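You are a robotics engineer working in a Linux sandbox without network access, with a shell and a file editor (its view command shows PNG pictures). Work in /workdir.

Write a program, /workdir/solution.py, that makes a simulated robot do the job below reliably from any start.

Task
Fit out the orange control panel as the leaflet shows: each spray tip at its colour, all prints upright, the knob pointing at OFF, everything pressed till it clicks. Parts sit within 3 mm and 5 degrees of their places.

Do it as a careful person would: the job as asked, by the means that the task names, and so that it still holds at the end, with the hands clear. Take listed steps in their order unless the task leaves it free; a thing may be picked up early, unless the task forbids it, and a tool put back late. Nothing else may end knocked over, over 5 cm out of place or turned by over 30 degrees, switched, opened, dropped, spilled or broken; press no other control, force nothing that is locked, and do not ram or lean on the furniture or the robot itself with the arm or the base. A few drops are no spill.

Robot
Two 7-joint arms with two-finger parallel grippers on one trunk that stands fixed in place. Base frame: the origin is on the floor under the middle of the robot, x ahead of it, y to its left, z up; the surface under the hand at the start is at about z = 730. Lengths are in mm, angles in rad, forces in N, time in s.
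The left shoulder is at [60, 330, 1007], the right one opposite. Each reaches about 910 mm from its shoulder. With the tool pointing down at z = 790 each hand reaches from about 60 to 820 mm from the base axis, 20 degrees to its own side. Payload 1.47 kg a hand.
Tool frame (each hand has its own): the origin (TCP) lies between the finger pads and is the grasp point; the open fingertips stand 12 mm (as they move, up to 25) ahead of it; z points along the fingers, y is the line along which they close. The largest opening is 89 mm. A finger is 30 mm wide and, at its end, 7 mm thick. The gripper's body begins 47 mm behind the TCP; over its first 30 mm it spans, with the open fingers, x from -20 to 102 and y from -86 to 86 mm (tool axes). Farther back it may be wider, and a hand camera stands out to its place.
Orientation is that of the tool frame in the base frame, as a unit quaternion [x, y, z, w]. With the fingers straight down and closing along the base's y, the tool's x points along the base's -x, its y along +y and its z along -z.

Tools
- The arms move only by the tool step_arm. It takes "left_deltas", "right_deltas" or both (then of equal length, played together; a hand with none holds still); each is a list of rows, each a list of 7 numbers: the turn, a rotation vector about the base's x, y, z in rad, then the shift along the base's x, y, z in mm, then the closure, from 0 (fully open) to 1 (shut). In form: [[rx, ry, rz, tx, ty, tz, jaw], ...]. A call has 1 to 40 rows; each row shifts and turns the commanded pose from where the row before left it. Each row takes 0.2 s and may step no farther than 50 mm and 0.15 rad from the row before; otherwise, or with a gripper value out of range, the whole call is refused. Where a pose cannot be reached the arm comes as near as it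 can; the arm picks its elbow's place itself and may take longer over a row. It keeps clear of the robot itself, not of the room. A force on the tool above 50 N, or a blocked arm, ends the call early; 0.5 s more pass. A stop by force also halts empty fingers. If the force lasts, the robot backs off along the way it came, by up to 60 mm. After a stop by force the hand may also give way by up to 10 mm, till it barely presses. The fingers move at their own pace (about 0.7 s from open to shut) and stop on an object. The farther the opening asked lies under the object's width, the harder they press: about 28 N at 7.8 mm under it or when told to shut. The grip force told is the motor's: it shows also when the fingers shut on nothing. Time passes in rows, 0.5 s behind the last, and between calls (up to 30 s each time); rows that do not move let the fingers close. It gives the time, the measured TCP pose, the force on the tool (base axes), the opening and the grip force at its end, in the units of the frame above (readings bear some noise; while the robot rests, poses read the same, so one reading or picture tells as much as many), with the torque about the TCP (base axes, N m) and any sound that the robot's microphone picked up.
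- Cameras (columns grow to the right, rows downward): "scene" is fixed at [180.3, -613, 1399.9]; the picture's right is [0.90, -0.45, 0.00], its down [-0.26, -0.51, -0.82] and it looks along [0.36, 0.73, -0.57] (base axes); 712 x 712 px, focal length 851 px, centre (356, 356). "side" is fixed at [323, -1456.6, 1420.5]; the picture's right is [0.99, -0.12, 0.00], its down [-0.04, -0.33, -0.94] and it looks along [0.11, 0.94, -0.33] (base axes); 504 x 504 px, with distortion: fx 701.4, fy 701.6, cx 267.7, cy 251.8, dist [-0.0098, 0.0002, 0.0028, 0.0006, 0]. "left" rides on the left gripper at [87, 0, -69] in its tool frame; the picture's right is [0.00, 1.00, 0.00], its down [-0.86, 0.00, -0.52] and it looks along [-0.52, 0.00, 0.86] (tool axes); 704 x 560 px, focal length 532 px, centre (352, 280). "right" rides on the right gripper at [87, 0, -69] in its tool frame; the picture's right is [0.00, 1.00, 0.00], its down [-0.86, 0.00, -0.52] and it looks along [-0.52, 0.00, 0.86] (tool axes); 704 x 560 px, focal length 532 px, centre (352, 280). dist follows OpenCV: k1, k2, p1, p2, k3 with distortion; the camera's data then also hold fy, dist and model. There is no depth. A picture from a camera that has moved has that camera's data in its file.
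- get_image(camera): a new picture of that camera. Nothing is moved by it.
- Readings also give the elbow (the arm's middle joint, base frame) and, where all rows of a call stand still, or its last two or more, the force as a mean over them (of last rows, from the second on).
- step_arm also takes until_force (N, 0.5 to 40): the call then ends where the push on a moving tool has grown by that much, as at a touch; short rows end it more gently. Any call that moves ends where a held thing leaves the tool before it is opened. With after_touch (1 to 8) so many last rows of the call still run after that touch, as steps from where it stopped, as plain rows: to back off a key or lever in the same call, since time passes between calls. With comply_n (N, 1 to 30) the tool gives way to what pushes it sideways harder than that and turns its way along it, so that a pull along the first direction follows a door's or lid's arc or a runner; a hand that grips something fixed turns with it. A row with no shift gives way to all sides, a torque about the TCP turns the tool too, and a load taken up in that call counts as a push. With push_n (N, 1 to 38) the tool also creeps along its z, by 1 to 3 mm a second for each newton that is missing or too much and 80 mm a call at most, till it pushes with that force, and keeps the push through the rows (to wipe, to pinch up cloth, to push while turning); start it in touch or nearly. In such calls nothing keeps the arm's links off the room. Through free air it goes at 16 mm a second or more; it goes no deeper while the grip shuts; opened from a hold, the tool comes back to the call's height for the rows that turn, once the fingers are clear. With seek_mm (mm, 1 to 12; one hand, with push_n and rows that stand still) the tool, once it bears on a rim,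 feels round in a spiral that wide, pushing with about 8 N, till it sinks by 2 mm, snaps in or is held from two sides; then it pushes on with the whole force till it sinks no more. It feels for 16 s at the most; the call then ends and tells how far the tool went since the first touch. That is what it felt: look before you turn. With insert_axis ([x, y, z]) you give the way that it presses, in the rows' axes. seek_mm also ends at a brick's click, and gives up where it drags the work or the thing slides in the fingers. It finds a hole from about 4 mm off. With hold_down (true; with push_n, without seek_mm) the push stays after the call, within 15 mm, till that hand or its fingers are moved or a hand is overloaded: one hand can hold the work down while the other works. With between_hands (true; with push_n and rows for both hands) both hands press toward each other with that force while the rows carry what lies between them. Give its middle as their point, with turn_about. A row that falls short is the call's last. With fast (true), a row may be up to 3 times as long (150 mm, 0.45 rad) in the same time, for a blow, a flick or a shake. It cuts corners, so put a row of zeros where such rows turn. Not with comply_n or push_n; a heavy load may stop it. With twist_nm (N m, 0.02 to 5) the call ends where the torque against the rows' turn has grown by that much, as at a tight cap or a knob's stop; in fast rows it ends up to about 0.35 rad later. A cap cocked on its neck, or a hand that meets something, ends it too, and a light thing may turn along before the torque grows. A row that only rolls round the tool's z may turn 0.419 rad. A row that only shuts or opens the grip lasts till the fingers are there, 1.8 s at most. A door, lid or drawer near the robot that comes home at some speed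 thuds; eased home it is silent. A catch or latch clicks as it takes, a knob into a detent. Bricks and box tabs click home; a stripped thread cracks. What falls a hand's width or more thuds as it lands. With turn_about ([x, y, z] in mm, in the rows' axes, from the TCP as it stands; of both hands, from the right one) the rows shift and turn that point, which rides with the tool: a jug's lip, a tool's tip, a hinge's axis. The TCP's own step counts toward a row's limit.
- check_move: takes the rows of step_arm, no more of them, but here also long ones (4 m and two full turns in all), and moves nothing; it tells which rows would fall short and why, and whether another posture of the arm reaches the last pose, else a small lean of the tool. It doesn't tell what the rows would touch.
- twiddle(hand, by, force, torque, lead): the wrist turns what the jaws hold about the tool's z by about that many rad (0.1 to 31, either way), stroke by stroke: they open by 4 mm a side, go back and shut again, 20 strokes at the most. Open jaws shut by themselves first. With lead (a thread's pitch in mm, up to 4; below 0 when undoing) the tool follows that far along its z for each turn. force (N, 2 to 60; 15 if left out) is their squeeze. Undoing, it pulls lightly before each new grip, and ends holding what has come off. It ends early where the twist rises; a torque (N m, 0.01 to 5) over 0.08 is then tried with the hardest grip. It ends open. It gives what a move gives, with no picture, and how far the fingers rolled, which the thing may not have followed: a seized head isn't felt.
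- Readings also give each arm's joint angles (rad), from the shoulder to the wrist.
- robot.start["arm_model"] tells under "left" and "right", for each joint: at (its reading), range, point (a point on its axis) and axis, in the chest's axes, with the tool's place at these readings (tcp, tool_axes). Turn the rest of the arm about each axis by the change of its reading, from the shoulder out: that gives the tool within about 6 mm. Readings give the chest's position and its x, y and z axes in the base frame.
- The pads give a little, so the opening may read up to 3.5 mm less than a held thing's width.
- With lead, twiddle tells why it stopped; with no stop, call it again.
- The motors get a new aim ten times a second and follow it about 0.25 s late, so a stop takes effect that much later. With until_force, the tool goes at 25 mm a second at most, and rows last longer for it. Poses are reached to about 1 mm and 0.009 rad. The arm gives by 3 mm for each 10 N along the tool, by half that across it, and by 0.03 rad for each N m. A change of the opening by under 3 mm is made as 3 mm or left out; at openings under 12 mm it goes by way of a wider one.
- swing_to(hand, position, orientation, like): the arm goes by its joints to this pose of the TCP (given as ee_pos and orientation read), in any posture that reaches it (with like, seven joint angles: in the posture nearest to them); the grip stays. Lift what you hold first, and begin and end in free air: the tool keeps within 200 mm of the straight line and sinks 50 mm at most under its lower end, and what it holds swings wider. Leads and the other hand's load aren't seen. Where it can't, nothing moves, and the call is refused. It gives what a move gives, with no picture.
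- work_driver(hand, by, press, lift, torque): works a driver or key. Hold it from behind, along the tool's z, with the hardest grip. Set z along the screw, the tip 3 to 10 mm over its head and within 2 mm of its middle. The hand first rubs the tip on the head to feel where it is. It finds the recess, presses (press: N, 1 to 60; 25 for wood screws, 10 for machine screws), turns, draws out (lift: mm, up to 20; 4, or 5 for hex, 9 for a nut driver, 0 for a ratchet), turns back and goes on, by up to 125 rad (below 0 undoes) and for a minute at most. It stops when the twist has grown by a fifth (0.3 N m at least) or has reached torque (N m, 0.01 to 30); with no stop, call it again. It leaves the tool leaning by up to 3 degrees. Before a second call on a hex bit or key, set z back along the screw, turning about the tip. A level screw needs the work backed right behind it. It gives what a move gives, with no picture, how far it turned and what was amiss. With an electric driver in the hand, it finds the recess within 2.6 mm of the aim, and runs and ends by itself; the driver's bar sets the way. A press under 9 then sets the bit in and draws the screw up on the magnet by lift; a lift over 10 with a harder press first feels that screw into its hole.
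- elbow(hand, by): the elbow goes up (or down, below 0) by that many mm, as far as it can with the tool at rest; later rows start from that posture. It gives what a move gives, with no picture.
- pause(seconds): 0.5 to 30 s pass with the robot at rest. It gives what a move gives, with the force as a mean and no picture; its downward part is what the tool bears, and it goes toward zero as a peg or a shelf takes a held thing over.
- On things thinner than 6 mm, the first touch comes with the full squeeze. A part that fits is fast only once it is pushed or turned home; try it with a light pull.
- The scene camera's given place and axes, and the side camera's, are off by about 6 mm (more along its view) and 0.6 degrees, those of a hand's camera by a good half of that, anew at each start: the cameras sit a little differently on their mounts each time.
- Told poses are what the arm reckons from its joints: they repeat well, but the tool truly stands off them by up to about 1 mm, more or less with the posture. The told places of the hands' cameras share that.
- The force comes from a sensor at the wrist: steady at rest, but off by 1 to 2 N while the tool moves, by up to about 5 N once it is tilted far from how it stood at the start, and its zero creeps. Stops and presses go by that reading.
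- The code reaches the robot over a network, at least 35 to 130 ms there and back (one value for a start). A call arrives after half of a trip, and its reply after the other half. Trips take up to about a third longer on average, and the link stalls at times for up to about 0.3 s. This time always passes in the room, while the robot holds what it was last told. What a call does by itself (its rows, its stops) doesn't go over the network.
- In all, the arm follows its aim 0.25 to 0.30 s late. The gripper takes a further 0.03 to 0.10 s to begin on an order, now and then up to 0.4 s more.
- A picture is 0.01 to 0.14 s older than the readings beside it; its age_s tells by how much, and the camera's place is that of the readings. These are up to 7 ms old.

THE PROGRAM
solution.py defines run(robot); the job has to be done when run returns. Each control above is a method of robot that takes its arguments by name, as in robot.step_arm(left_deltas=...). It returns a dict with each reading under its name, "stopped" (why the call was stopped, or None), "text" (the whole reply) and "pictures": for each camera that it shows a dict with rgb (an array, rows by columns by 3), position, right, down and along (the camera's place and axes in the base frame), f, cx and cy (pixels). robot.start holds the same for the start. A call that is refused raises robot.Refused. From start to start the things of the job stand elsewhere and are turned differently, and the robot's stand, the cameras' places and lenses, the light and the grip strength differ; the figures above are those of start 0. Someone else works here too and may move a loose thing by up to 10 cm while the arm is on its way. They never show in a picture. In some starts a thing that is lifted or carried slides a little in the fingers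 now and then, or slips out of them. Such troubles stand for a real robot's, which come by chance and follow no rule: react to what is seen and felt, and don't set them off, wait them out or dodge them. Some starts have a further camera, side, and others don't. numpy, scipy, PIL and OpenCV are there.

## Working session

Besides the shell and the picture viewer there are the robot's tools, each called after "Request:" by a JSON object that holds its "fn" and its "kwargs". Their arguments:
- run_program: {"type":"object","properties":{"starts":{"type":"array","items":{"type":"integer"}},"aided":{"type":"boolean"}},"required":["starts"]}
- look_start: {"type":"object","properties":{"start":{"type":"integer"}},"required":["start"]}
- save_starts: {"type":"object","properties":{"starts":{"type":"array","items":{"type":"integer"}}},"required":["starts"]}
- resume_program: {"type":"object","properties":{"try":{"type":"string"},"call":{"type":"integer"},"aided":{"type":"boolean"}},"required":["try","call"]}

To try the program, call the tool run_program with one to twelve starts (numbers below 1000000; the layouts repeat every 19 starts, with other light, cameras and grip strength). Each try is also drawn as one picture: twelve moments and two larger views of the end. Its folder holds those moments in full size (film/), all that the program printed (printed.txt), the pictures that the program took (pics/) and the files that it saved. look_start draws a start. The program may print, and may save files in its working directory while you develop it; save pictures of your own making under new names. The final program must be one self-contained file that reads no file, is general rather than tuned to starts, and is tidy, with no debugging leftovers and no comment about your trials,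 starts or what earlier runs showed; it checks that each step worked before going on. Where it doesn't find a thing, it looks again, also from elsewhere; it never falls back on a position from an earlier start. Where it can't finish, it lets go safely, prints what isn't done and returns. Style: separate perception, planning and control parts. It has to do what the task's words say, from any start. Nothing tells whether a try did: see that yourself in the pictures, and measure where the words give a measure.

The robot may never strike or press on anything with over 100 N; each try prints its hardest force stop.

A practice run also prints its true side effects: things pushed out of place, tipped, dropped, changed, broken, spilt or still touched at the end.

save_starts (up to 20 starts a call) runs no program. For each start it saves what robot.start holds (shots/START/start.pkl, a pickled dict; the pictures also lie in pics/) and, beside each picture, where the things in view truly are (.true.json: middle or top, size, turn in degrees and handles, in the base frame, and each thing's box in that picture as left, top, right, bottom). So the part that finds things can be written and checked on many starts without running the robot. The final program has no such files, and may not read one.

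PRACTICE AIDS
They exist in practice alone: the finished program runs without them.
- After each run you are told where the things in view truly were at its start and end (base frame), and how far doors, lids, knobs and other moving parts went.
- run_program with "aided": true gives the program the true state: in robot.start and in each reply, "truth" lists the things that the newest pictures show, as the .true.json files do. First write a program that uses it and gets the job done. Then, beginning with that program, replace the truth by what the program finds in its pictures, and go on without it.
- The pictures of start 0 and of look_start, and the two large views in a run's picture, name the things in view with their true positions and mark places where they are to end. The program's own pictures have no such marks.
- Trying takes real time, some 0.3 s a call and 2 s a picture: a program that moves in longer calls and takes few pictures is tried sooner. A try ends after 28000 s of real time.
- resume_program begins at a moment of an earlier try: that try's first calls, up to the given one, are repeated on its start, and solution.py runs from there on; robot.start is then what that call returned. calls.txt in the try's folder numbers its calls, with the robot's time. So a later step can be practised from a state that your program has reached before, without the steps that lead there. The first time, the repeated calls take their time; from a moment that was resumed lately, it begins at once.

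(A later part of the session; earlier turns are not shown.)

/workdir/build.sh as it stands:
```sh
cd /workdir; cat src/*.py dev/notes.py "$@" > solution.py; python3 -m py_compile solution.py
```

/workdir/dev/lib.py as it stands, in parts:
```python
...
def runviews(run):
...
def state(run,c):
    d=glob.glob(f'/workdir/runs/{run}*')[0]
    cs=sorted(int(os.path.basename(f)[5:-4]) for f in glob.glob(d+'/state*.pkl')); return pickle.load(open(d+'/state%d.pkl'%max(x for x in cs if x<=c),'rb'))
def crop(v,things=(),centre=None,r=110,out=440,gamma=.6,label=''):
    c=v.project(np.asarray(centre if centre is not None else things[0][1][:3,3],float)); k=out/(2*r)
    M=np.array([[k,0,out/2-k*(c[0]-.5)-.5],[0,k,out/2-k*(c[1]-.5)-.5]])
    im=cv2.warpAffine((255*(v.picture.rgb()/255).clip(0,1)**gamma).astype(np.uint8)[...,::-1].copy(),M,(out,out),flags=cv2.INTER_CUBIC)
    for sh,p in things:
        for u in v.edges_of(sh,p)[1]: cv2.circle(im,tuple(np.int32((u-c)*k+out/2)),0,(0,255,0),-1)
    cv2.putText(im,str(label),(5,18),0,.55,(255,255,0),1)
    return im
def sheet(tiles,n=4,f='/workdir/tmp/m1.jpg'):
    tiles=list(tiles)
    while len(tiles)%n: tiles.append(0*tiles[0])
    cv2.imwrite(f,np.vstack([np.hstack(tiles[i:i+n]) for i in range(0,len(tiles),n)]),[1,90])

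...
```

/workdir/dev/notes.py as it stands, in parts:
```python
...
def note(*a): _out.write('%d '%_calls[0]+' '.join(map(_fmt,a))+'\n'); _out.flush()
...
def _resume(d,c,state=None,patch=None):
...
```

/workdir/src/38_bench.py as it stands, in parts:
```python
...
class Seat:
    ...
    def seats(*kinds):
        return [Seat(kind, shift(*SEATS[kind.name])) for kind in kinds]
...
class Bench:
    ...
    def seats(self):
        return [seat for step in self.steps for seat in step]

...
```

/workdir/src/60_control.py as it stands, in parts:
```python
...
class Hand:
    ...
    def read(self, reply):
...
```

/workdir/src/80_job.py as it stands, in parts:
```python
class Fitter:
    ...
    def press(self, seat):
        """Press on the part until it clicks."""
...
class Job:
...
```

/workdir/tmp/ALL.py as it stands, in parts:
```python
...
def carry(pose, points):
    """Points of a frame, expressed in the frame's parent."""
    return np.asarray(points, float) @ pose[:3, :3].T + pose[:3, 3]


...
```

```bash
cd /workdir && ls runs/030_start53 runs/030_start53/pics | head -60; grep -n -E '^ *12(5[5-9]|6[0-9]|7[0-9]|80)\b' runs/030_start53/calls.txt | cut -c1-260; grep -h 'HEARD' runs/0*/notes.txt | awk '{$1="";print}' | sort | uniq -c
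```

```text
runs/030_start53:
calls.txt
clutter124.npz
clutter443.npz
clutter695.npz
film
film.png
notes.txt
pics
printed.txt
solution.py
state1008.pkl
state1064.pkl
state1116.pkl
state1142.pkl
state1204.pkl
state1224.pkl
state124.pkl
state1280.pkl
state1300.pkl
state180.pkl
state237.pkl
state292.pkl
state347.pkl
state443.pkl
state467.pkl
state476.pkl
state481.pkl
state489.pkl
state494.pkl
state548.pkl
state589.pkl
state594.pkl
state695.pkl
state723.pkl
state729.pkl
state757.pkl
state808.pkl
state813.pkl
state866.pkl
state890.pkl
state913.pkl
state962.pkl
views.pkl

runs/030_start53/pics:
000_left.json
000_left.png
000_right.json
000_right.png
000_scene.json
000_scene.png
000_side.json
000_side.png
007_left.json
007_left.png
011_left.json
011_left.png
015_left.json
015_left.png
1255:1255 2248.4 s step_arm
1256:1256 2249.6 s step_arm
1257:1257 2250.8 s step_arm
1258:1258 2251.9 s step_arm
1259:1259 2252.9 s step_arm
1260:1260 2252.9 s get_image
1261:1261 2254.3 s step_arm
1262:1262 2255.9 s step_arm
1263:1263 2257.3 s step_arm
1264:1264 2260.3 s swing_to
1265:1265 2261.3 s step_arm
1266:1266 2261.4 s get_image
1267:1267 2265.6 s step_arm
1268:1268 2266.6 s step_arm
1269:1269 2267.7 s step_arm
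1270:1270 2268.7 s step_arm
1271:1271 2269.7 s step_arm
1272:1272 2270.7 s step_arm
1273:1273 2276.1 s step_arm
1274:1274 2277.3 s step_arm
1275:1275 2278.5 s step_arm
1276:1276 2279.8 s step_arm
1277:1277 2281.0 s step_arm
1278:1278 2282.2 s step_arm
1279:1279 2283.9 s step_arm
1280:1280 2285.7 s step_arm
      1  HEARD pop
    656  HEARD snap
     39  HEARD thud
      1  HEARD thud, thud
```

View /workdir/runs/030_start53/film.png

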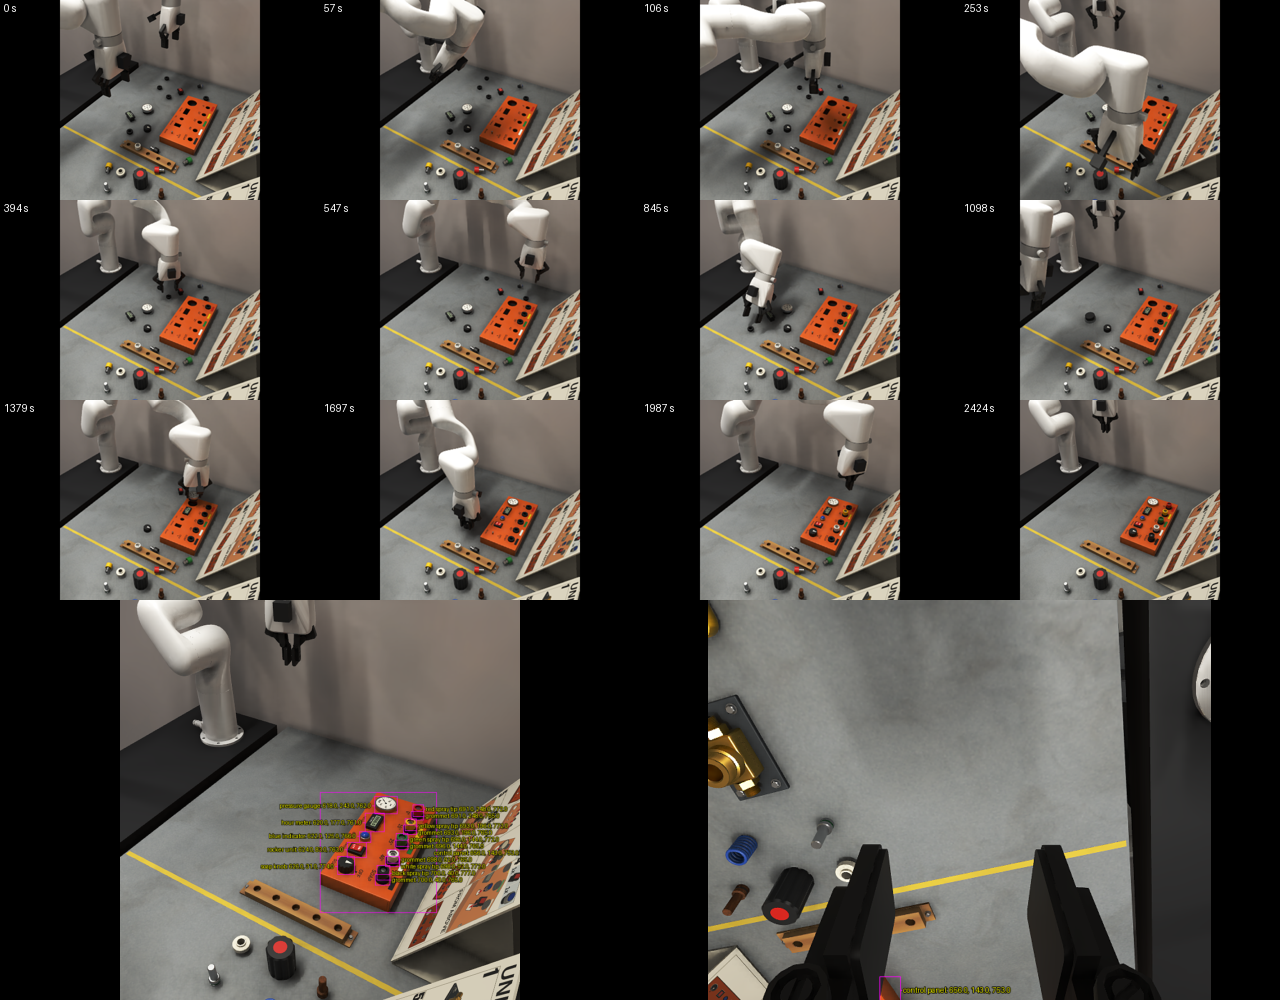

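```bash
cd /workdir && cat dev/lib.py; ls runs/030_start53/pics | tail -24; cat runs/030_start53/printed.txt
```

```text
import pickle,sys,glob,time,os,json
_src=''.join(open(f).read() for f in sorted(glob.glob('/workdir/src/*.py')))
exec(compile(_src,'ALL','exec'))
open('/workdir/tmp/ALL.py','w').write(_src)
np.set_printoptions(precision=2,suppress=True,linewidth=170)
def middle_of(x): return x.middle
def rundir(s):
    return sorted(d for d in glob.glob(f'/workdir/runs/0*_start{s}') if os.path.exists(d+'/log.pkl') and int(d.split('/')[-1][:3])>=8)[0]
def loadlog(s): return pickle.load(open(rundir(s)+'/log.pkl','rb'))
def told(pic):
    return frame(Rotation.from_matrix(np.array([pic['right'],pic['down'],pic['along']]).T).as_matrix(),pic['position'])
def tr(D,name): return [t for t in D['truth'] if name in t['name']]
def kind_of(t):
    for k in KINDS:
        if all(w in t['name'] for w in k.name.split()) and t['name']!='control panel': return k
def mounts(): return pickle.load(open('/workdir/tmp/mounts.pkl','rb'))
def loadviews(s,tags=('survey',),calibrated=True):
    D=loadlog(s); cams={h:Camera() for h in ('left','right')}
    if calibrated:
        C=mounts()
        for h in cams: cams[h].mount=C[s,h][0]
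    V=[View(l['pic'],l['pose'],l['opening'],cams[l['hand']]) for l in D['log'] if l['tag'] in tags]
    for c in cams.values(): learn_tint(c,[v for v in V if v.camera is c])
    return D,V,cams
def show(m): return np.ascontiguousarray(m[::-1,::-1])
KN={k.name:k for k in KINDS}
def loadbench(s):
    f=f'/workdir/tmp/bench{s}.pkl'
    P,R,wall,leaf,S=pickle.load(open(f'/workdir/tmp/scene{s}.pkl','rb'))
    TR=pickle.load(open('/workdir/tmp/truth.pkl','rb'))
    b=Bench(Room(wall,leaf),P,R)
    for n,p in TR[s][1:]:
        c=[Sighting(KN[n],q,sc) for m,q,sc in S if m==n and np.linalg.norm(middle_of(Sighting(KN[n],q,0))-middle_of(Sighting(KN[n],p,0)))<7]
        x=c[0] if c else Sighting(KN[n],p,0)
        if KN[n].has_print: x.pose=p
        b.loose.append(x)
    b.clutter=Clutter.__new__(Clutter)
    if not os.path.exists(f):
        D,V,cams=loadviews(s,('survey','panel'))
        pickle.dump(np.float16(Clutter(V,b.things(),(b.room.distance(MAP_POINTS)>8)&(MAP_POINTS[...,0]>250)).gaps),open(f,'wb'))
    b.clutter.gaps=np.float32(pickle.load(open(f,'rb')))
    st=pickle.load(open(f'/workdir/shots/{s}/start.pkl','rb'))
    arms={h:ArmPlanner(Kinematics(st['arm_model'][h],np.array(st['chest position'],float)),b.room) for h in ('left','right')}
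    for a,o in (('left','right'),('right','left')): arms[a].parked_arm=arms[o].outline(arms[o].rest_posture)
    return b,arms
def pitch_of(g):
    z=g.pose[:3,2]
    if g.is_rough: return 'E%d_%d'%(round(np.degrees(np.arccos(abs(g.pose[2,1]).clip(0,1)))),g.width)
    return int(round(np.degrees(np.arctan2(g.pose[2,0],-g.pose[2,2]))))
def runviews(run):
    d=glob.glob(f'/workdir/runs/{run}*')[0]; out={}
    files={int(os.path.basename(f).split('_')[0]):f for f in glob.glob(d+'/pics/*.png') if not os.path.basename(f).startswith('000')}
    f=open(d+'/views.pkl','rb'); recs=[]
    while True:
        try: recs.append(pickle.load(f))
        except EOFError: break
    loads={}
    for (c,h,tool,op,mount,tint,*ld),k in zip(recs,sorted(files)):
        out[c]=(files[k],tool,op,Camera(mount,tint)); loads[c]=Load(KN[ld[0][0]],*ld[0][1:]) if ld and ld[0] else None
    def get(c):
        f,tool,op,cam=out[c]; j=json.load(open(f[:-4]+'.json')); j['rgb']=cv2.imread(f)[:,:,::-1].copy()
        return View(j,tool,op,cam)
    get.calls=sorted(out); get.dir=d; get.loads=loads
    return get
def state(run,c):
    d=glob.glob(f'/workdir/runs/{run}*')[0]
    cs=sorted(int(os.path.basename(f)[5:-4]) for f in glob.glob(d+'/state*.pkl')); return pickle.load(open(d+'/state%d.pkl'%max(x for x in cs if x<=c),'rb'))
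def crop(v,things=(),centre=None,r=110,out=440,gamma=.6,label=''):
    c=v.project(np.asarray(centre if centre is not None else things[0][1][:3,3],float)); k=out/(2*r)
    M=np.array([[k,0,out/2-k*(c[0]-.5)-.5],[0,k,out/2-k*(c[1]-.5)-.5]])
    im=cv2.warpAffine((255*(v.picture.rgb()/255).clip(0,1)**gamma).astype(np.uint8)[...,::-1].copy(),M,(out,out),flags=cv2.INTER_CUBIC)
    for sh,p in things:
        for u in v.edges_of(sh,p)[1]: cv2.circle(im,tuple(np.int32((u-c)*k+out/2)),0,(0,255,0),-1)
    cv2.putText(im,str(label),(5,18),0,.55,(255,255,0),1)
    return im
def sheet(tiles,n=4,f='/workdir/tmp/m1.jpg'):
    tiles=list(tiles)
    while len(tiles)%n: tiles.append(0*tiles[0])
    cv2.imwrite(f,np.vstack([np.hstack(tiles[i:i+n]) for i in range(0,len(tiles),n)]),[1,90])

def benchat(run,c):
    S=state(run,c); d=glob.glob(f'/workdir/runs/{run}*')[0]; b=Bench(Room(S['wall'],S['leaf']),S['panel'],S['rack'])
    b.loose=[Sighting(KN[n],p,s) for n,p,s in S['loose']]; b.steps=leaflet_steps([n.split()[0] for n,_,_ in S['seats'][-5:]])
    for s,(n,f,h) in zip(b.seats,S['seats']): s.filled,s.home=f,h
    def cl(f):
        x=Clutter.__new__(Clutter); g=np.load(f'{d}/{f}'); x.gaps=g['h'] if 'h' in g else np.uint8(np.where(g['g']==255,255,g['g']*.75+.5)); return x
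    b.clutter=cl(S.get('clutter','clutter.npz')); b.first_clutter=cl(S.get('first') or S.get('clutter','clutter.npz'))
    st=pickle.load(open('/workdir/shots/%d/start.pkl'%(int(d.split('start')[-1])%19),'rb'))
    arms={h:ArmPlanner(Kinematics(st['arm_model'][h],np.array(st['chest position'],float)),b.room) for h in ('left','right')}
    for a,o in (('left','right'),('right','left')): arms[a].parked_arm=arms[o].outline(arms[o].rest_posture)
    return b,arms
def dots(im,v,shape,pose,cc,r,col=(0,255,0)):
    out=im.shape[0]
    for u in v.edges_of(shape,pose)[1]: cv2.circle(im,tuple(np.int32((u-cc)*out/(2*r)+out/2)),1,col,-1)
def inhand(get,c,r=130,out=480,pose=None):
    v=get(c); L=get.loads[c]; k=L.kind
    if pose is None: pose=sight_in_hand(L,v)[0]
    p=v.tool@pose; im=crop(v,[],p[:3,3],r=r,out=out,label=c); sh=Squashed(k.shape,(v.opening+.3)/k.shape.head.width[0]) if k.is_soft else k.shape
    dots(im,v,sh,p,v.project(p[:3,3]),r); return im
915_left.json
915_left.png
924_left.json
924_left.png
928_left.json
928_left.png
941_left.json
941_left.png
950_left.json
950_left.png
953_left.json
953_left.png
964_left.json
964_left.png
973_left.json
973_left.png
976_left.json
976_left.png
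987_left.json
987_left.png
990_left.json
990_left.png
993_left.json
993_left.png
Setback: the grommet slipped out of the fingers.
Setback: the gauge slipped out of the fingers.
The panel is fitted out.
```

```bash
cd /workdir && cat > tmp/presses.py <<'E'
import sys,glob,re,collections
res=collections.defaultdict(list)
for d in sorted(sum((glob.glob('/workdir/runs/%s_*'%r) for r in sys.argv[1:]),[])):
    try: L=open(d+'/notes.txt').read().split('\n')
    except: continue
    kind=None
    for i,l in enumerate(L):
        if ' == ' in l: kind=l.split(' == ')[1].split(' [')[0].split()[-1]
        if 'HEARD snap' in l:
            nxt=[x for x in L[i+1:i+3] if 'STOPPED' not in x][0]
            m=re.match(r'\d+ +(\w+) \[(\S+) (\S+) (\S+)\|',nxt)
            if m: res[kind].append((m.group(1),float(m.group(4))))
for k,v in res.items():
    z=sorted(x[1] for x in v)
    print(k,len(v),dict(sorted(collections.Counter(x[0] for x in v).items())),'proud at snap: min %.1f med %.1f top'%(z[0],z[len(z)//2]),z[-5:])
E
python3 tmp/presses.py 028 029 030
```

```text
grommet 155 {'21': 128, '25': 25, 'seek': 2} proud at snap: min -0.7 med 0.2 top [1.1, 1.2, 1.2, 1.3, 1.3]
meter 31 {'17': 4, '21': 27} proud at snap: min -0.5 med 0.3 top [0.6, 0.6, 0.7, 0.7, 0.9]
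gauge 31 {'17': 2, '21': 29} proud at snap: min -1.9 med -1.0 top [-0.6, -0.5, -0.1, 0.0, 0.2]
rocker 30 {'17': 25, '21': 4, '7': 1} proud at snap: min -1.0 med 0.1 top [0.4, 0.4, 0.6, 1.3, 2.1]
indicator 31 {'17': 30, '21': 1} proud at snap: min -1.6 med -0.7 top [-0.2, -0.2, 0.1, 0.2, 0.4]
knob 31 {'17': 5, '21': 26} proud at snap: min -1.0 med -0.0 top [0.5, 0.5, 0.6, 0.7, 0.8]
tip 155 {'17': 121, '21': 26, '25': 6, '30': 1, '36': 1} proud at snap: min -1.3 med -0.4 top [0.4, 0.6, 0.6, 0.7, 4.2]
```

```bash
cd /workdir && cat > tmp/h1.py <<'E'
exec(open('dev/lib.py').read())
g=runviews('030_start53'); S=state('030_start53',1280); P=S['panel']
t=[]
for c in (1250,1260,1266,1322,1349):
    v=g(c); t.append(crop(v,[],carry(P,(104,40,8)),r=90,out=480,label=c))
import glob
f=sorted(glob.glob(g.dir+'/film/*'))
print(f)
sheet(t,3)
E
python3 tmp/h1.py; grep -n -B12 -A3 -E '^[0-9]+ +(25|30) \[' runs/030_start53/notes.txt | grep -v 'in hand' | head -120 | cut -c1-150 | tail -70
```

```text
['/workdir/runs/030_start53/film/00_0s.png', '/workdir/runs/030_start53/film/01_57s.png', '/workdir/runs/030_start53/film/02_106s.png', '/workdir/runs/030_start53/film/03_253s.png', '/workdir/runs/030_start53/film/04_394s.png', '/workdir/runs/030_start53/film/05_547s.png', '/workdir/runs/030_start53/film/06_845s.png', '/workdir/runs/030_start53/film/07_1098s.png', '/workdir/runs/030_start53/film/08_1379s.png', '/workdir/runs/030_start53/film/09_1697s.png', '/workdir/runs/030_start53/film/10_1987s.png', '/workdir/runs/030_start53/film/11_2424s.png']
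370-1254 hover [-0.1 -0.3 18.6|0.4 -0.1 0.1]
371-1255 touch [0.2 0.4 11.9|0.4 -0.1 0.1] [-2.3 1.8 0.7] True
372-1256 push [0.2 0.1 10.6|0.5 -0.3 0.1] [-3.5 1.0 3.9]
373-1257 push [0.2 0.1 6.3|0.5 -0.1 0.1] [-2.1 2.0 3.5]
375-1260 lean black tip 0.15
376-1266 panel 0.64 [-0.5 0.4 0.2|0.1 -0.0 -0.1]
377-1273 top [0.9 0.2 5.7|0.1 0.2 -0.1] [-1.0 1.8 1.0]
378-1274    7 [1.4 0.5 5.5|0.3 -0.2 0.0] [-1.6 1.3 4.2]
379-1275    17 [1.6 0.4 5.7|0.7 -0.8 -0.1] [-2.2 1.1 11.4]
380-1276    21 [1.7 0.5 5.4|1.0 -1.2 -0.1] [-2.3 1.1 17.7]
381-1277 HEARD pop
382:1277    25 [1.5 0.6 4.4|1.1 -1.5 0.0] [-1.9 1.4 22.5]
383:1278    30 [1.4 0.6 4.3|1.3 -1.8 0.1] [-3.3 0.6 27.9]
384-1279 HEARD snap
385-1279 STOPPED stopped in row 3 (right hand): the arm was blocked (hand on something outside); the commanded pose is now the measured one
386-1279    36 [1.8 0.6 4.2|1.4 -2.0 -0.0] [-4.0 0.1 33.7]
```

View /workdir/tmp/m1.jpg

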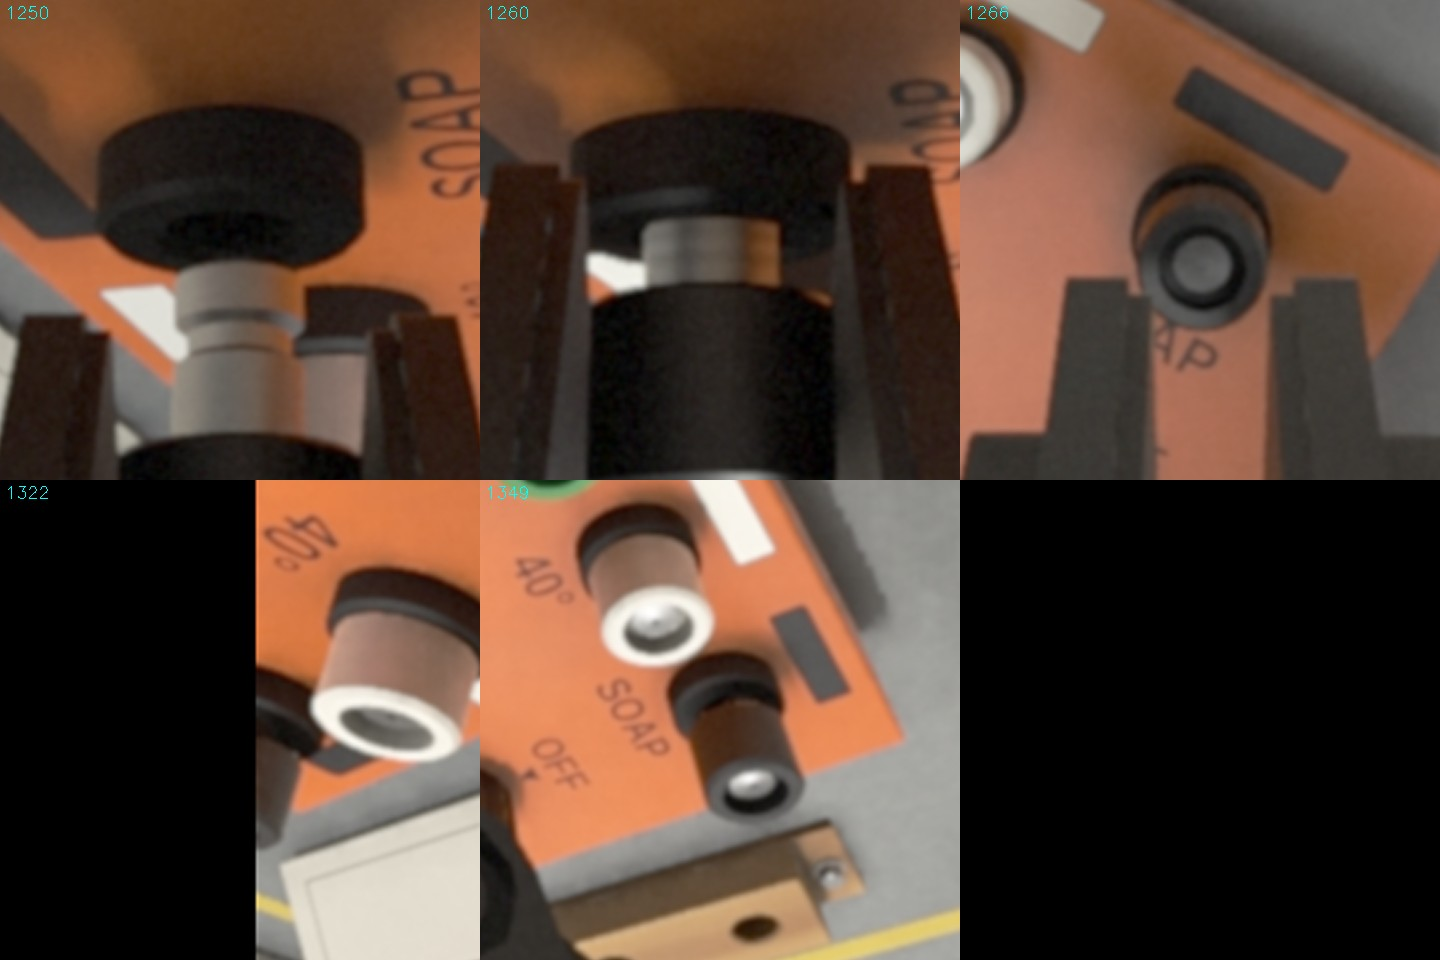

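```bash
cd /workdir && cat > dev/exp.py <<'E'
Job.MOST_SETBACKS=2
def _p(job):
    s=job.bench.seats[-1]; s.home=False; s.filled=True
    try: job.fitter.press(s)
    except Setback as e: note('SB',str(e))
    job.MOST_MOVES=0
_resume('030_start53',1280,patch=_p)
Job.finish=lambda s: None
E
sh build.sh dev/exp.py; sed -n 1,341p src/47_grasps.py
```

```text
PITCHES = (0, 12, -12, 24, -24, 36, -33, 48)


@dataclass(eq=False)
class Grasp:
    """A way to put the fingers to a part: the tool's pose in the part's frame, and the opening there."""
    pose: np.ndarray
    width: float
    cost: float = 0.0
    gaps: tuple = (5.0, 2.5)
    is_rough: bool = False


def pinch(pitch, width, span, floors, cost, slide=0.0, least=2.5):
    """The grasp at a pitch whose pads cover most of the part's axis over the span, or None if it is too slight.

    `floors` are the surfaces that the fingertips keep off, each as (direction, distance from the part's origin).
    """
    tool = turn(y=np.radians(pitch)) @ TOOL_DOWN
    across, along = tool[:3, 0], tool[:3, 2]
    tips = grid_of(30, 0.5)[:, [0, 2, 1]]
    for direction, distance in floors:
        tips = tips[tips @ direction + 15 * abs(across @ direction) <= distance - 0.8]
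    line = np.linspace(*span, 12)[:, None] * UP - tips[:, None]
    aside, depth = line @ across, -line @ along
    covered = np.minimum((13 - np.abs(aside)) / 5, (depth - 1.5) / 2.5).clip(0, 1).mean(1) * (span[1] - span[0])
    astray = np.abs(aside.mean(1) - slide) * (2.0 if slide else 0.15) + 0.1 * np.abs(depth.mean(1) - 7.5)
    best = np.argmax(np.minimum(covered, 9) - astray)
    if covered[best] < least:
        return None
    cost += 0.02 * abs(slide) + 1.5 / covered[best]
    return Grasp(moved(tool, tips[best] - fingertip_reach(width) * along), width, cost)


def turning_pinch(pitch, width, span, floor, next_floor):
    """A slanted grasp that takes a part off one floor and, turned, lets it go on or just over the next."""
    for drop, least in ((0, 2.5), (4, 2.5), (8, 2.5), (8, 1.0)):
        if grasp := pinch(pitch, width, span, [floor, (next_floor[0], next_floor[1] + drop)], 0.2, least=least):
            return grasp
    return None


@cache
def grasps_of(kind):
    """Grasps on the part's head: from above, from below, from the side, and slanted for turning it over."""
    shape, head = kind.shape, kind.shape.head
    span, top = (head.low, head.high), (UP, shape.high)
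    level, tilted, bottom = ((-UP, min(-shape.low, depth)) for depth in (2.0, kind.well_in, 11.0))
    grasps = []
    for k in range(1 if head.is_round else 4):
        width, breadth = head.width[(k + 1) % len(head.width)], head.width[k % len(head.width)]
        found = [pinch(0, width, span, [level], 0.0, slide) for slide in (0, -7, 7)]
        found += [pinch(pitch, width, span, [tilted], 0.05) for pitch in PITCHES if pitch]
        found += [pinch(180 + pitch, width, span, [top], 0.0) for pitch in (0, 20, -20)]
        for sign in (1, -1):
            side = (np.array([-sign, 0, 0]), breadth / 2)
            found += [pinch(sign * pitch, width, span, [side], 0.0, slide)
                      for pitch in (90, 70, 110) for slide in (0, -7, 7)]
            found += [pinch(sign * 90, width, span, [side], 0.1, sign * slide) for slide in (11, 14)]
            found += [turning_pinch(sign * pitch, width, span, side, bottom) for pitch in (35, 45, 55)]
            found += [turning_pinch(sign * pitch, width, span, top, side) for pitch in (125, 135, 145)]
        grasps += [replace(grasp, pose=turn(z=k * np.pi / 2) @ grasp.pose) for grasp in found if grasp]
    return grasps


def rough_grasp(skin, tips):
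    """The grasp with the middle of the fingertips at a pose, on a part with these surface points; None if it slips."""
    points = carry(inverse(tips), skin)
    x, y, z = points[(np.abs(points[:, 0]) < 17) & (points[:, 2] < 2)].T
    on_pad = (np.abs(x) < 12.5) & (z < -2.5) & (z > -30)
    if not on_pad.any():
        return None
    touches = [np.c_[x, z][on_pad & (side * y > (side * y).max() - 0.15)] for side in (1, -1)]
    if not all(map(len, touches)):
        return None
    width, middles = round(2 * np.ptp(y)) / 2, np.array([touch.mean(0) for touch in touches])
    skew = np.arctan2(np.linalg.norm(middles[0] - middles[1]), width)
    length = min(np.ptp(touch, axis=0).max() for touch in touches)
    bite = min(np.minimum(15 - np.abs(touch[:, 0]), -touch[:, 1]).max() for touch in touches)
    cost = 0.8 + skew + 0.4 * (1 - length / 8).clip(0) + 1.5 * (1 - bite / 8).clip(0)
    pose = tips @ shift(0, y.max() - width / 2, -fingertip_reach(width))
    return Grasp(pose, width, cost, (4.0, 2.5), is_rough=True) if skew < 0.45 else None


@cache
def rough_grasps(kind):
    """Grasps by a part's ends, corners or stem, which only serve to get it out of a tight place."""
    shape, grasps = kind.shape, []
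    skin = np.array([(*xy, z) for tier in shape.tiers for xy in along_polygon(tier.outline(), 1.2)[0]
                     for z in np.linspace(tier.low, tier.high, 8)])
    for rest in kind.all_rests:
        middle = carry(rest, (0, 0, shape.middle))
        count = 4 if not shape.head.is_round else 1 if abs(rest[2, 2]) > 0.5 else 24
        for k, pitch, slide, share in itertools.product(range(count), np.radians(PITCHES), range(-20, 21, 5), (0, 0.6)):
            height = 1 + share * middle[2] + 15 * abs(np.sin(pitch))
            tips = shift(*middle[:2]) @ turn(z=k * 2 * np.pi / count) @ shift(slide, 0, height) @ turn(y=pitch)
            grasps.append(rough_grasp(skin, inverse(rest) @ tips @ TOOL_DOWN))
    return list(filter(None, grasps))


@cache
def presses_of(kind):
    """Ways to set the fingertips on a part's head: flat, or with their lower edge. They straddle a bore or a paddle."""
    head = kind.shape.head
    raised = kind is ROCKER
    height = head.high if raised else kind.shape.high
    presses = []
    for k, pitch in itertools.product(range(1 if head.is_round else 4), PITCHES):
        opening = kind.shape.tiers[-1].width[(k + 1) % 2] + 3.0 if raised else 9.0 if head.bore and pitch else 0.0
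        edge = shift(15 * np.sign(pitch), 0, -fingertip_reach(opening))
        pose = turn(z=k * np.pi / 2) @ shift(z=height) @ turn(y=np.radians(pitch)) @ TOOL_DOWN @ edge
        presses.append(Grasp(pose, opening, 0.2 * (pitch != 0), (0.0,)))
    return presses


@cache
def shoving_grasps():
    """The shut fingers, just over the table, with a flat side toward y."""
    grasps = []
    for flip, pitch, aside in itertools.product((0, np.pi), PITCHES, (0, -8, 8)):
        tool = turn(z=flip) @ turn(y=np.radians(pitch)) @ TOOL_DOWN
        x, _, z = carry(tool, gripper_points(0.0)[0]).T
        step = (aside - x[z < z.min() + 14].mean(), 0, 2.5 - z.min())
        grasps.append(Grasp(moved(tool, step), 0.0, 0.03 * abs(aside), (0.0,)))
    return grasps


def solids_of(shape, pose):
    return [Solid(pose @ shift(z=(tier.low + tier.high) / 2),
                  (tier.width[0] / 2, tier.width[-1] / 2, (tier.high - tier.low) / 2), tier.is_round)
            for tier in shape.tiers]


@dataclass
class Hold:
    """A hand at a part, with the opening to come with and the arm's posture high over it.

    `spin` turns the grasp about the part's axis; `rise` is how far the floor keeps the tool above the grasp.
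    """
    grasp: Grasp
    spin: float
    tool: np.ndarray
    rise: float
    opening: float = 0.0
    hand: str = ""
    posture: np.ndarray = None
    cost: float = 0.0

    @property
    def is_deep(self):
        return self.rise < 3


@dataclass
class Transfer:
    """A part is taken with one hold and left at a pose with another."""
    take: Hold
    leave: Hold
    pose: np.ndarray
    cost: float


def cost_of(transfers):
    return sum(transfer.cost for transfer in transfers)


class PartPlanner:
    """Finds how a part gets to its seat, by way of free places on the table where one grasp can't do it."""

    LIFT = 110.0
    SPINS = np.radians(np.arange(0, 360, 15))

    def __init__(self, arms, bench, part=None):
        self.arms, self.bench = arms, bench
        self.solids = bench.solids(but=part)

    @staticmethod
    def candidates(pose, grasps, spins, floor=TABLE_Z):
        """Each (grasp, spin, tool's pose, rise) with which the hand comes from above.

        The tool is raised as far as the fingertips need to clear the floor.
        """
        spun = np.array([pose @ turn(z=spin) for spin in spins])
        for grasp in grasps:
            tools = spun @ grasp.pose
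            for k in np.flatnonzero((tools[:, 2, 2] < -np.cos(1.06)) & (np.abs(tools[:, 2, 1]) < 0.2)):
                lowest = (gripper_points(grasp.width)[0] @ tools[k, 2, :3]).min() + tools[k, 2, 3]
                if (rise := max(floor + 0.7 - lowest, 0)) < 9:
                    yield grasp, spins[k], moved(tools[k], rise * UP), rise

    def room_for(self, tools, opening):
        """The cost of the tight spots round the hand as it comes down to each pose; inf where it doesn't fit."""
        fingers, rest = (spread(tools, points) for points in gripper_points(opening))
        solids = [*self.solids, self.bench.clutter]
        tight, *above = (clearance(fingers + rise * UP, [*solids, self.bench.room], 5) for rise in (1.4, 5, 9.5))
        beside = np.min(above, 0)
        around = np.minimum(self.bench.room.distance(rest), rest[..., 2] - TABLE_Z).min(1)
        around = np.minimum(around, clearance(rest, solids, 20))
        cost = 0.6 * (1 - beside / 5).clip(0) + 0.5 * (1 - around / 20).clip(0)
        for tool in self.bench.bad_holds:
            apart = np.linalg.norm(tools[:, :3, 3] - tool[:3, 3], axis=1) / 8
            cost += np.exp(-apart ** 2 - (np.linalg.norm(tools[:, :3, :3] - tool[:3, :3], axis=(1, 2)) / 0.6) ** 2)
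        return np.where((np.minimum(tight, beside) > 1.2) & (around > 5), cost, np.inf)

    def holds(self, kind, pose, grasps=None, tilt_cost=0.3, floor=TABLE_Z):
        """Every way for a hand to be at a part that has this pose."""
        spins = self.SPINS if kind.shape.head.is_round else self.SPINS[:1]
        return self.holds_among(self.candidates(pose, grasps or grasps_of(kind), spins, floor), tilt_cost)

    def holds_among(self, candidates, tilt_cost=0.3):
        """The candidates for which a hand has room and reach."""
        groups, fitting = defaultdict(list), []
        for grasp, spin, tool, rise in candidates:
            groups[grasp.width, grasp.gaps].append(Hold(grasp, spin, tool, rise))
        for (width, gaps), group in ((key, group[k:k + 150]) for key, group in groups.items()
                                     for k in range(0, len(group), 150)):
            tools = np.array([hold.tool for hold in group])
            costs = np.array([self.room_for(tools, width + 2 * gap) + 0.15 * (gaps[0] - gap) for gap in gaps])
            tilts = np.arccos(-tools[:, 2, 2].clip(-1, 1)) * np.where(tools[:, 2, 0] < 0, 1.4, 1.0)
            entries = zip(group, width + 2 * np.take(gaps, costs.argmin(0)), costs.min(0) + tilt_cost * tilts ** 2)
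            fitting += [replace(hold, opening=opening, cost=cost + 0.2 * hold.rise)
                        for hold, opening, cost in entries if np.isfinite(cost)]
        if not fitting:
            return []
        high, middle, low = (np.array([moved(hold.tool, share * self.LIFT * UP) for hold in fitting])
                             for share in (1, 0.5, 0))
        holds = []
        for name, arm in self.arms.items():
            postures, found = arm.postures(high, leads=[middle, low])
            holds += [replace(hold, hand=name, posture=posture, cost=hold.cost + strain)
                      for hold, posture, strain, fine in zip(fitting, postures, arm.strain(postures), found) if fine]
        return holds

    def takes(self, kind, pose, grasps=None):
        """The holds that are deep enough to pick the part up."""
        floor = self.bench.floor_under(carry(pose, (0, 0, kind.shape.middle)))
        return [hold for hold in self.holds(kind, pose, grasps, floor=floor) if hold.is_deep]

    def rough_holds(self, kind, pose, most=12):
        return sorted(self.takes(kind, pose, rough_grasps(kind)), key=lambda hold: hold.cost + hold.grasp.cost)[:most]

    @staticmethod
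    def best_transfer(kind, takes, leaves, pose):
        """The cheapest pair of holds with one hand and one grasp; a print also keeps its turn in the hand."""
        def key(hold):
            return hold.hand, hold.grasp, hold.spin * kind.has_print
        cheapest = {key(hold): hold for hold in sorted(leaves, key=lambda hold: -hold.cost)}
        transfers = [Transfer(take, cheapest[key(take)], pose, 1 + take.grasp.cost + take.cost + cheapest[key(take)].cost)
                     for take in takes if take.is_deep and key(take) in cheapest]
        return min(transfers, key=lambda transfer: transfer.cost, default=None)

    def free_places(self, count=2):
        """Clear spots on the table in front, where both hands reach well."""
        spots = np.array([(x, y, TABLE_Z) for x in range(320, 530, 15) for y in range(-140, 330, 15)], float)
        room = clearance(spots[:, None] + 10 * UP, [*self.solids, self.bench.clutter], 100)
        merit = np.minimum(room, 70) - 0.08 * np.linalg.norm(spots[:, :2] - (420, 60), axis=1)
        places = []
        for _ in range(count):
            places.append(spots[merit.argmax()])
            merit[np.linalg.norm(spots - places[-1], axis=1) < 90] = -np.inf
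        return places

    def stopovers(self, kind, pose):
        """Poses on the table at which the part may be taken anew."""
        rests = [(kind.standing, 6 if kind.has_print else 1)]
        rests += [(rest, 8) for rest in kind.lying if pose[2, 2] < 0.7]
        rests += [(kind.inverted, 4)] * int(pose[2, 2] < -0.7)
        return [moved(turn(z=yaw) @ rest, spot) for spot in self.free_places() for rest, turns in rests
                for yaw in np.arange(turns) * 2 * np.pi / turns]

    def route(self, kind, pose, at_seat, seat, most=np.inf):
        """The cheapest chain of transfers from the pose to the seat, where the holds `at_seat` fit.

        None if there is none that costs less than `most`.
        """
        stops, first = self.stopovers(kind, pose), self.takes(kind, pose)
        rough = self.rough_holds(kind, pose) if len(first) < 12 else []

        @cache
        def holds_at(k):
            if k < 0:
                return first + rough
            rests_alike = abs(stops[k][2, 2] - pose[2, 2]) < 0.5
            return self.holds(kind, stops[k], grasps_of(kind) + list({hold.grasp for hold in rough if rests_alike}))

        best, best_cost = None, most
        frontier, visited = [(0.0, -1, [])], set()
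        while frontier:
            frontier.sort(key=lambda entry: entry[0])
            cost, here, chain = frontier.pop(0)
            if here in visited or cost + 1.3 >= best_cost:
                continue
            visited.add(here)
            if not kind.has_print or (stops[here] if chain else pose)[2, 2] > 0.9:
                last = self.best_transfer(kind, holds_at(here), at_seat, seat)
                if last and cost + last.cost < best_cost:
                    best, best_cost = chain + [last], cost + last.cost
            if cost + 2.6 < best_cost and holds_at(here):
                for k in set(range(len(stops))) - visited:
                    step = self.best_transfer(kind, holds_at(here), holds_at(k), stops[k])
                    if step:
                        frontier.append((cost + step.cost, k, chain + [step]))
        return best

    def way_down(self, hand, kind, grasp):
        """How a hand that holds a part with this grasp can put it on the table: (hold, the part's pose), or None."""
        poses = [moved(turn(z=yaw) @ rest, spot) for spot in self.free_places()
                 for rest in kind.all_rests for yaw in np.arange(8) * np.pi / 4]
        ways = [(hold, pose) for pose in poses for hold in self.holds(kind, pose, [grasp]) if hold.hand == hand]
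        return min(ways, key=lambda way: way[0].cost - 0.5 * way[1][2, 2], default=None)

    def shoves_along(self, part, way):
        """The transfers by which the shut fingers slide the part in a direction, by 20 mm more each."""
        rim = carry(part.pose, part.kind.shape.rim_points[::3])
        behind = part.middle + (((rim - part.middle) @ way).min() - 17) * way
        start = shift(*behind[:2], TABLE_Z) @ turn(z=np.arctan2(-way[0], way[1]))
        gaps = clearance(rim + np.arange(0, 125, 5)[:, None, None] * way,
                         [*self.solids, self.bench.clutter, self.bench.room], 5)
        takes = self.holds_among(self.candidates(start, shoving_grasps(), self.SPINS[:1]))
        for length in range(20, 101, 20):
            if not takes or gaps[:length // 5 + 4].min() < gaps[0] - 1:
                return
            end = moved(start, (length + 8) * way)
            leaves = self.holds_among(self.candidates(end, {hold.grasp for hold in takes}, self.SPINS[:1]))
            takes = [take for take in takes if any((take.hand, take.grasp) == (to.hand, to.grasp) for to in leaves)]
            if takes:
                yield self.best_transfer(part.kind, takes, leaves, moved(part.pose, length * way))

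    def shove(self, part):
        """The best way to slide a part from a tight place to where the fingers fit round it, or None.

        A round part on its side goes straight only along its axis or across it.
        """
        rolls = part.kind.shape.head.is_round and abs(part.pose[2, 2]) < 0.5
        least, options = 2 * len(self.takes(part.kind, part.pose)), []
        for angle in heading(part.pose, 2) + self.SPINS[::6] if rolls else self.SPINS[::2]:
            for transfer in self.shoves_along(part, turn(z=angle)[:3, 0]):
                count = len(self.takes(part.kind, transfer.pose))
                if count > least:
                    options.append((transfer.cost + gap_xy(part.pose, transfer.pose) / 200 + 8 / count, transfer))
        return min(options, key=lambda option: option[0])[1] if options else None
```

Request:
{"fn": "resume_program", "kwargs": {"try": "030_start53", "call": 1280}}

```text
start 53: the program ran to its end; ended at 2312 s after 17 calls; force stops 2, the hardest at 50 N; side effects: none; picture: runs/031_start53/film.png
truly, at the start (base frame, mm): control panel middle [652.0, 144.0, 753.0], turned -88.0 degrees; grommet middle [458.0, -26.0, 737.0], turned -104.0 degrees; red spray tip middle [654.0, -120.0, 741.0], turned 27.0 degrees; grommet middle [397.0, 398.0, 737.0], turned -7.0 degrees; yellow spray tip middle [497.0, -204.0, 741.0], turned -68.0 degrees; grommet middle [485.0, 258.0, 737.0], turned 98.0 degrees; green spray tip middle [722.0, -39.0, 741.0], turned -120.0 degrees; grommet middle [648.0, 338.0, 737.0], turned -70.0 degrees; white spray tip middle [541.0, -85.0, 750.0], turned -90.0 degrees; grommet middle [407.0, 303.0, 737.0], turned 128.0 degrees; black spray tip middle [593.0, -54.0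, 741.0], turned 173.0 degrees; pressure gauge middle [447.0, 123.0, 743.0], turned 166.0 degrees; hour meter middle [408.0, 46.0, 742.0], turned 153.0 degrees; blue indicator middle [586.0, 419.0, 741.0], turned -136.0 degrees; rocker unit middle [519.0, 320.0, 744.0], turned -133.0 degrees; soap knob middle [510.0, 26.0, 739.0], turned -90.0 degrees
truly, at the end (base frame, mm): control panel middle [657.0, 142.0, 753.0], turned -88.0 degrees; grommet middle [693.0, 248.0, 765.0], turned 6.0 degrees; red spray tip middle [654.0, -120.0, 741.0], turned 27.0 degrees; grommet middle [700.0, 40.0, 765.0], turned 152.0 degrees; yellow spray tip middle [695.0, 196.0, 772.0], turned -162.0 degrees; grommet middle [695.0, 196.0, 765.0], turned -94.0 degrees; green spray tip middle [697.0, 144.0, 772.0], turned -166.0 degrees; grommet middle [698.0, 92.0, 765.0], turned -143.0 degrees; white spray tip middle [698.0, 92.0, 772.0], turned 32.0 degrees; grommet middle [697.0, 144.0, 765.0], turned -63.0 degrees; black spray tip middle [700.0, 40.0, 772.0], turned -90.0 degrees; pressure gauge middle [619.0, 243.0, 762.0], turned -88.0 degrees; hour meter middle [621.0, 177.0, 761.0], turned -88.0 degrees; blue indicator middle [623.0, 125.0, 766.0], turned 67.0 degrees; rocker unit middle [625.0, 83.0, 763.0], turned -87.0 degrees; soap knob middle [626.0, 31.0, 774.0], turned -87.0 degrees
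```

```bash
cd /workdir && cat runs/031_start53/notes.txt | cut -c1-200
```

```text
1284 panel 0.65 [0.7 0.5 0.1|0.1 -0.0 -0.0]
1291 top [-0.0 0.8 4.8|-0.2 -0.3 -0.0] [-0.9 1.3 1.5]
1292    7 [0.4 1.0 4.8|-0.2 -0.5 -0.0] [-1.6 1.1 4.2]
1293    17 [0.8 1.2 4.5|0.2 -1.1 0.0] [-2.2 1.0 11.4]
1294    21 [0.7 1.2 4.1|0.4 -1.5 -0.1] [-1.9 0.9 17.8]
1295    25 [0.9 1.4 3.7|0.6 -2.0 -0.1] [-1.8 1.1 22.5]
1296 HEARD snap
1296 STOPPED stopped in row 3 (right hand): the force on the tool passed its limit at 50 N (the readings are from after the stop); the commanded pose is now the measured one
1296    30 [-0.4 0.5 0.1|0.5 -1.6 0.0] [-3.0 0.3 25.7]
1297 PEAK 152408 1.60
```

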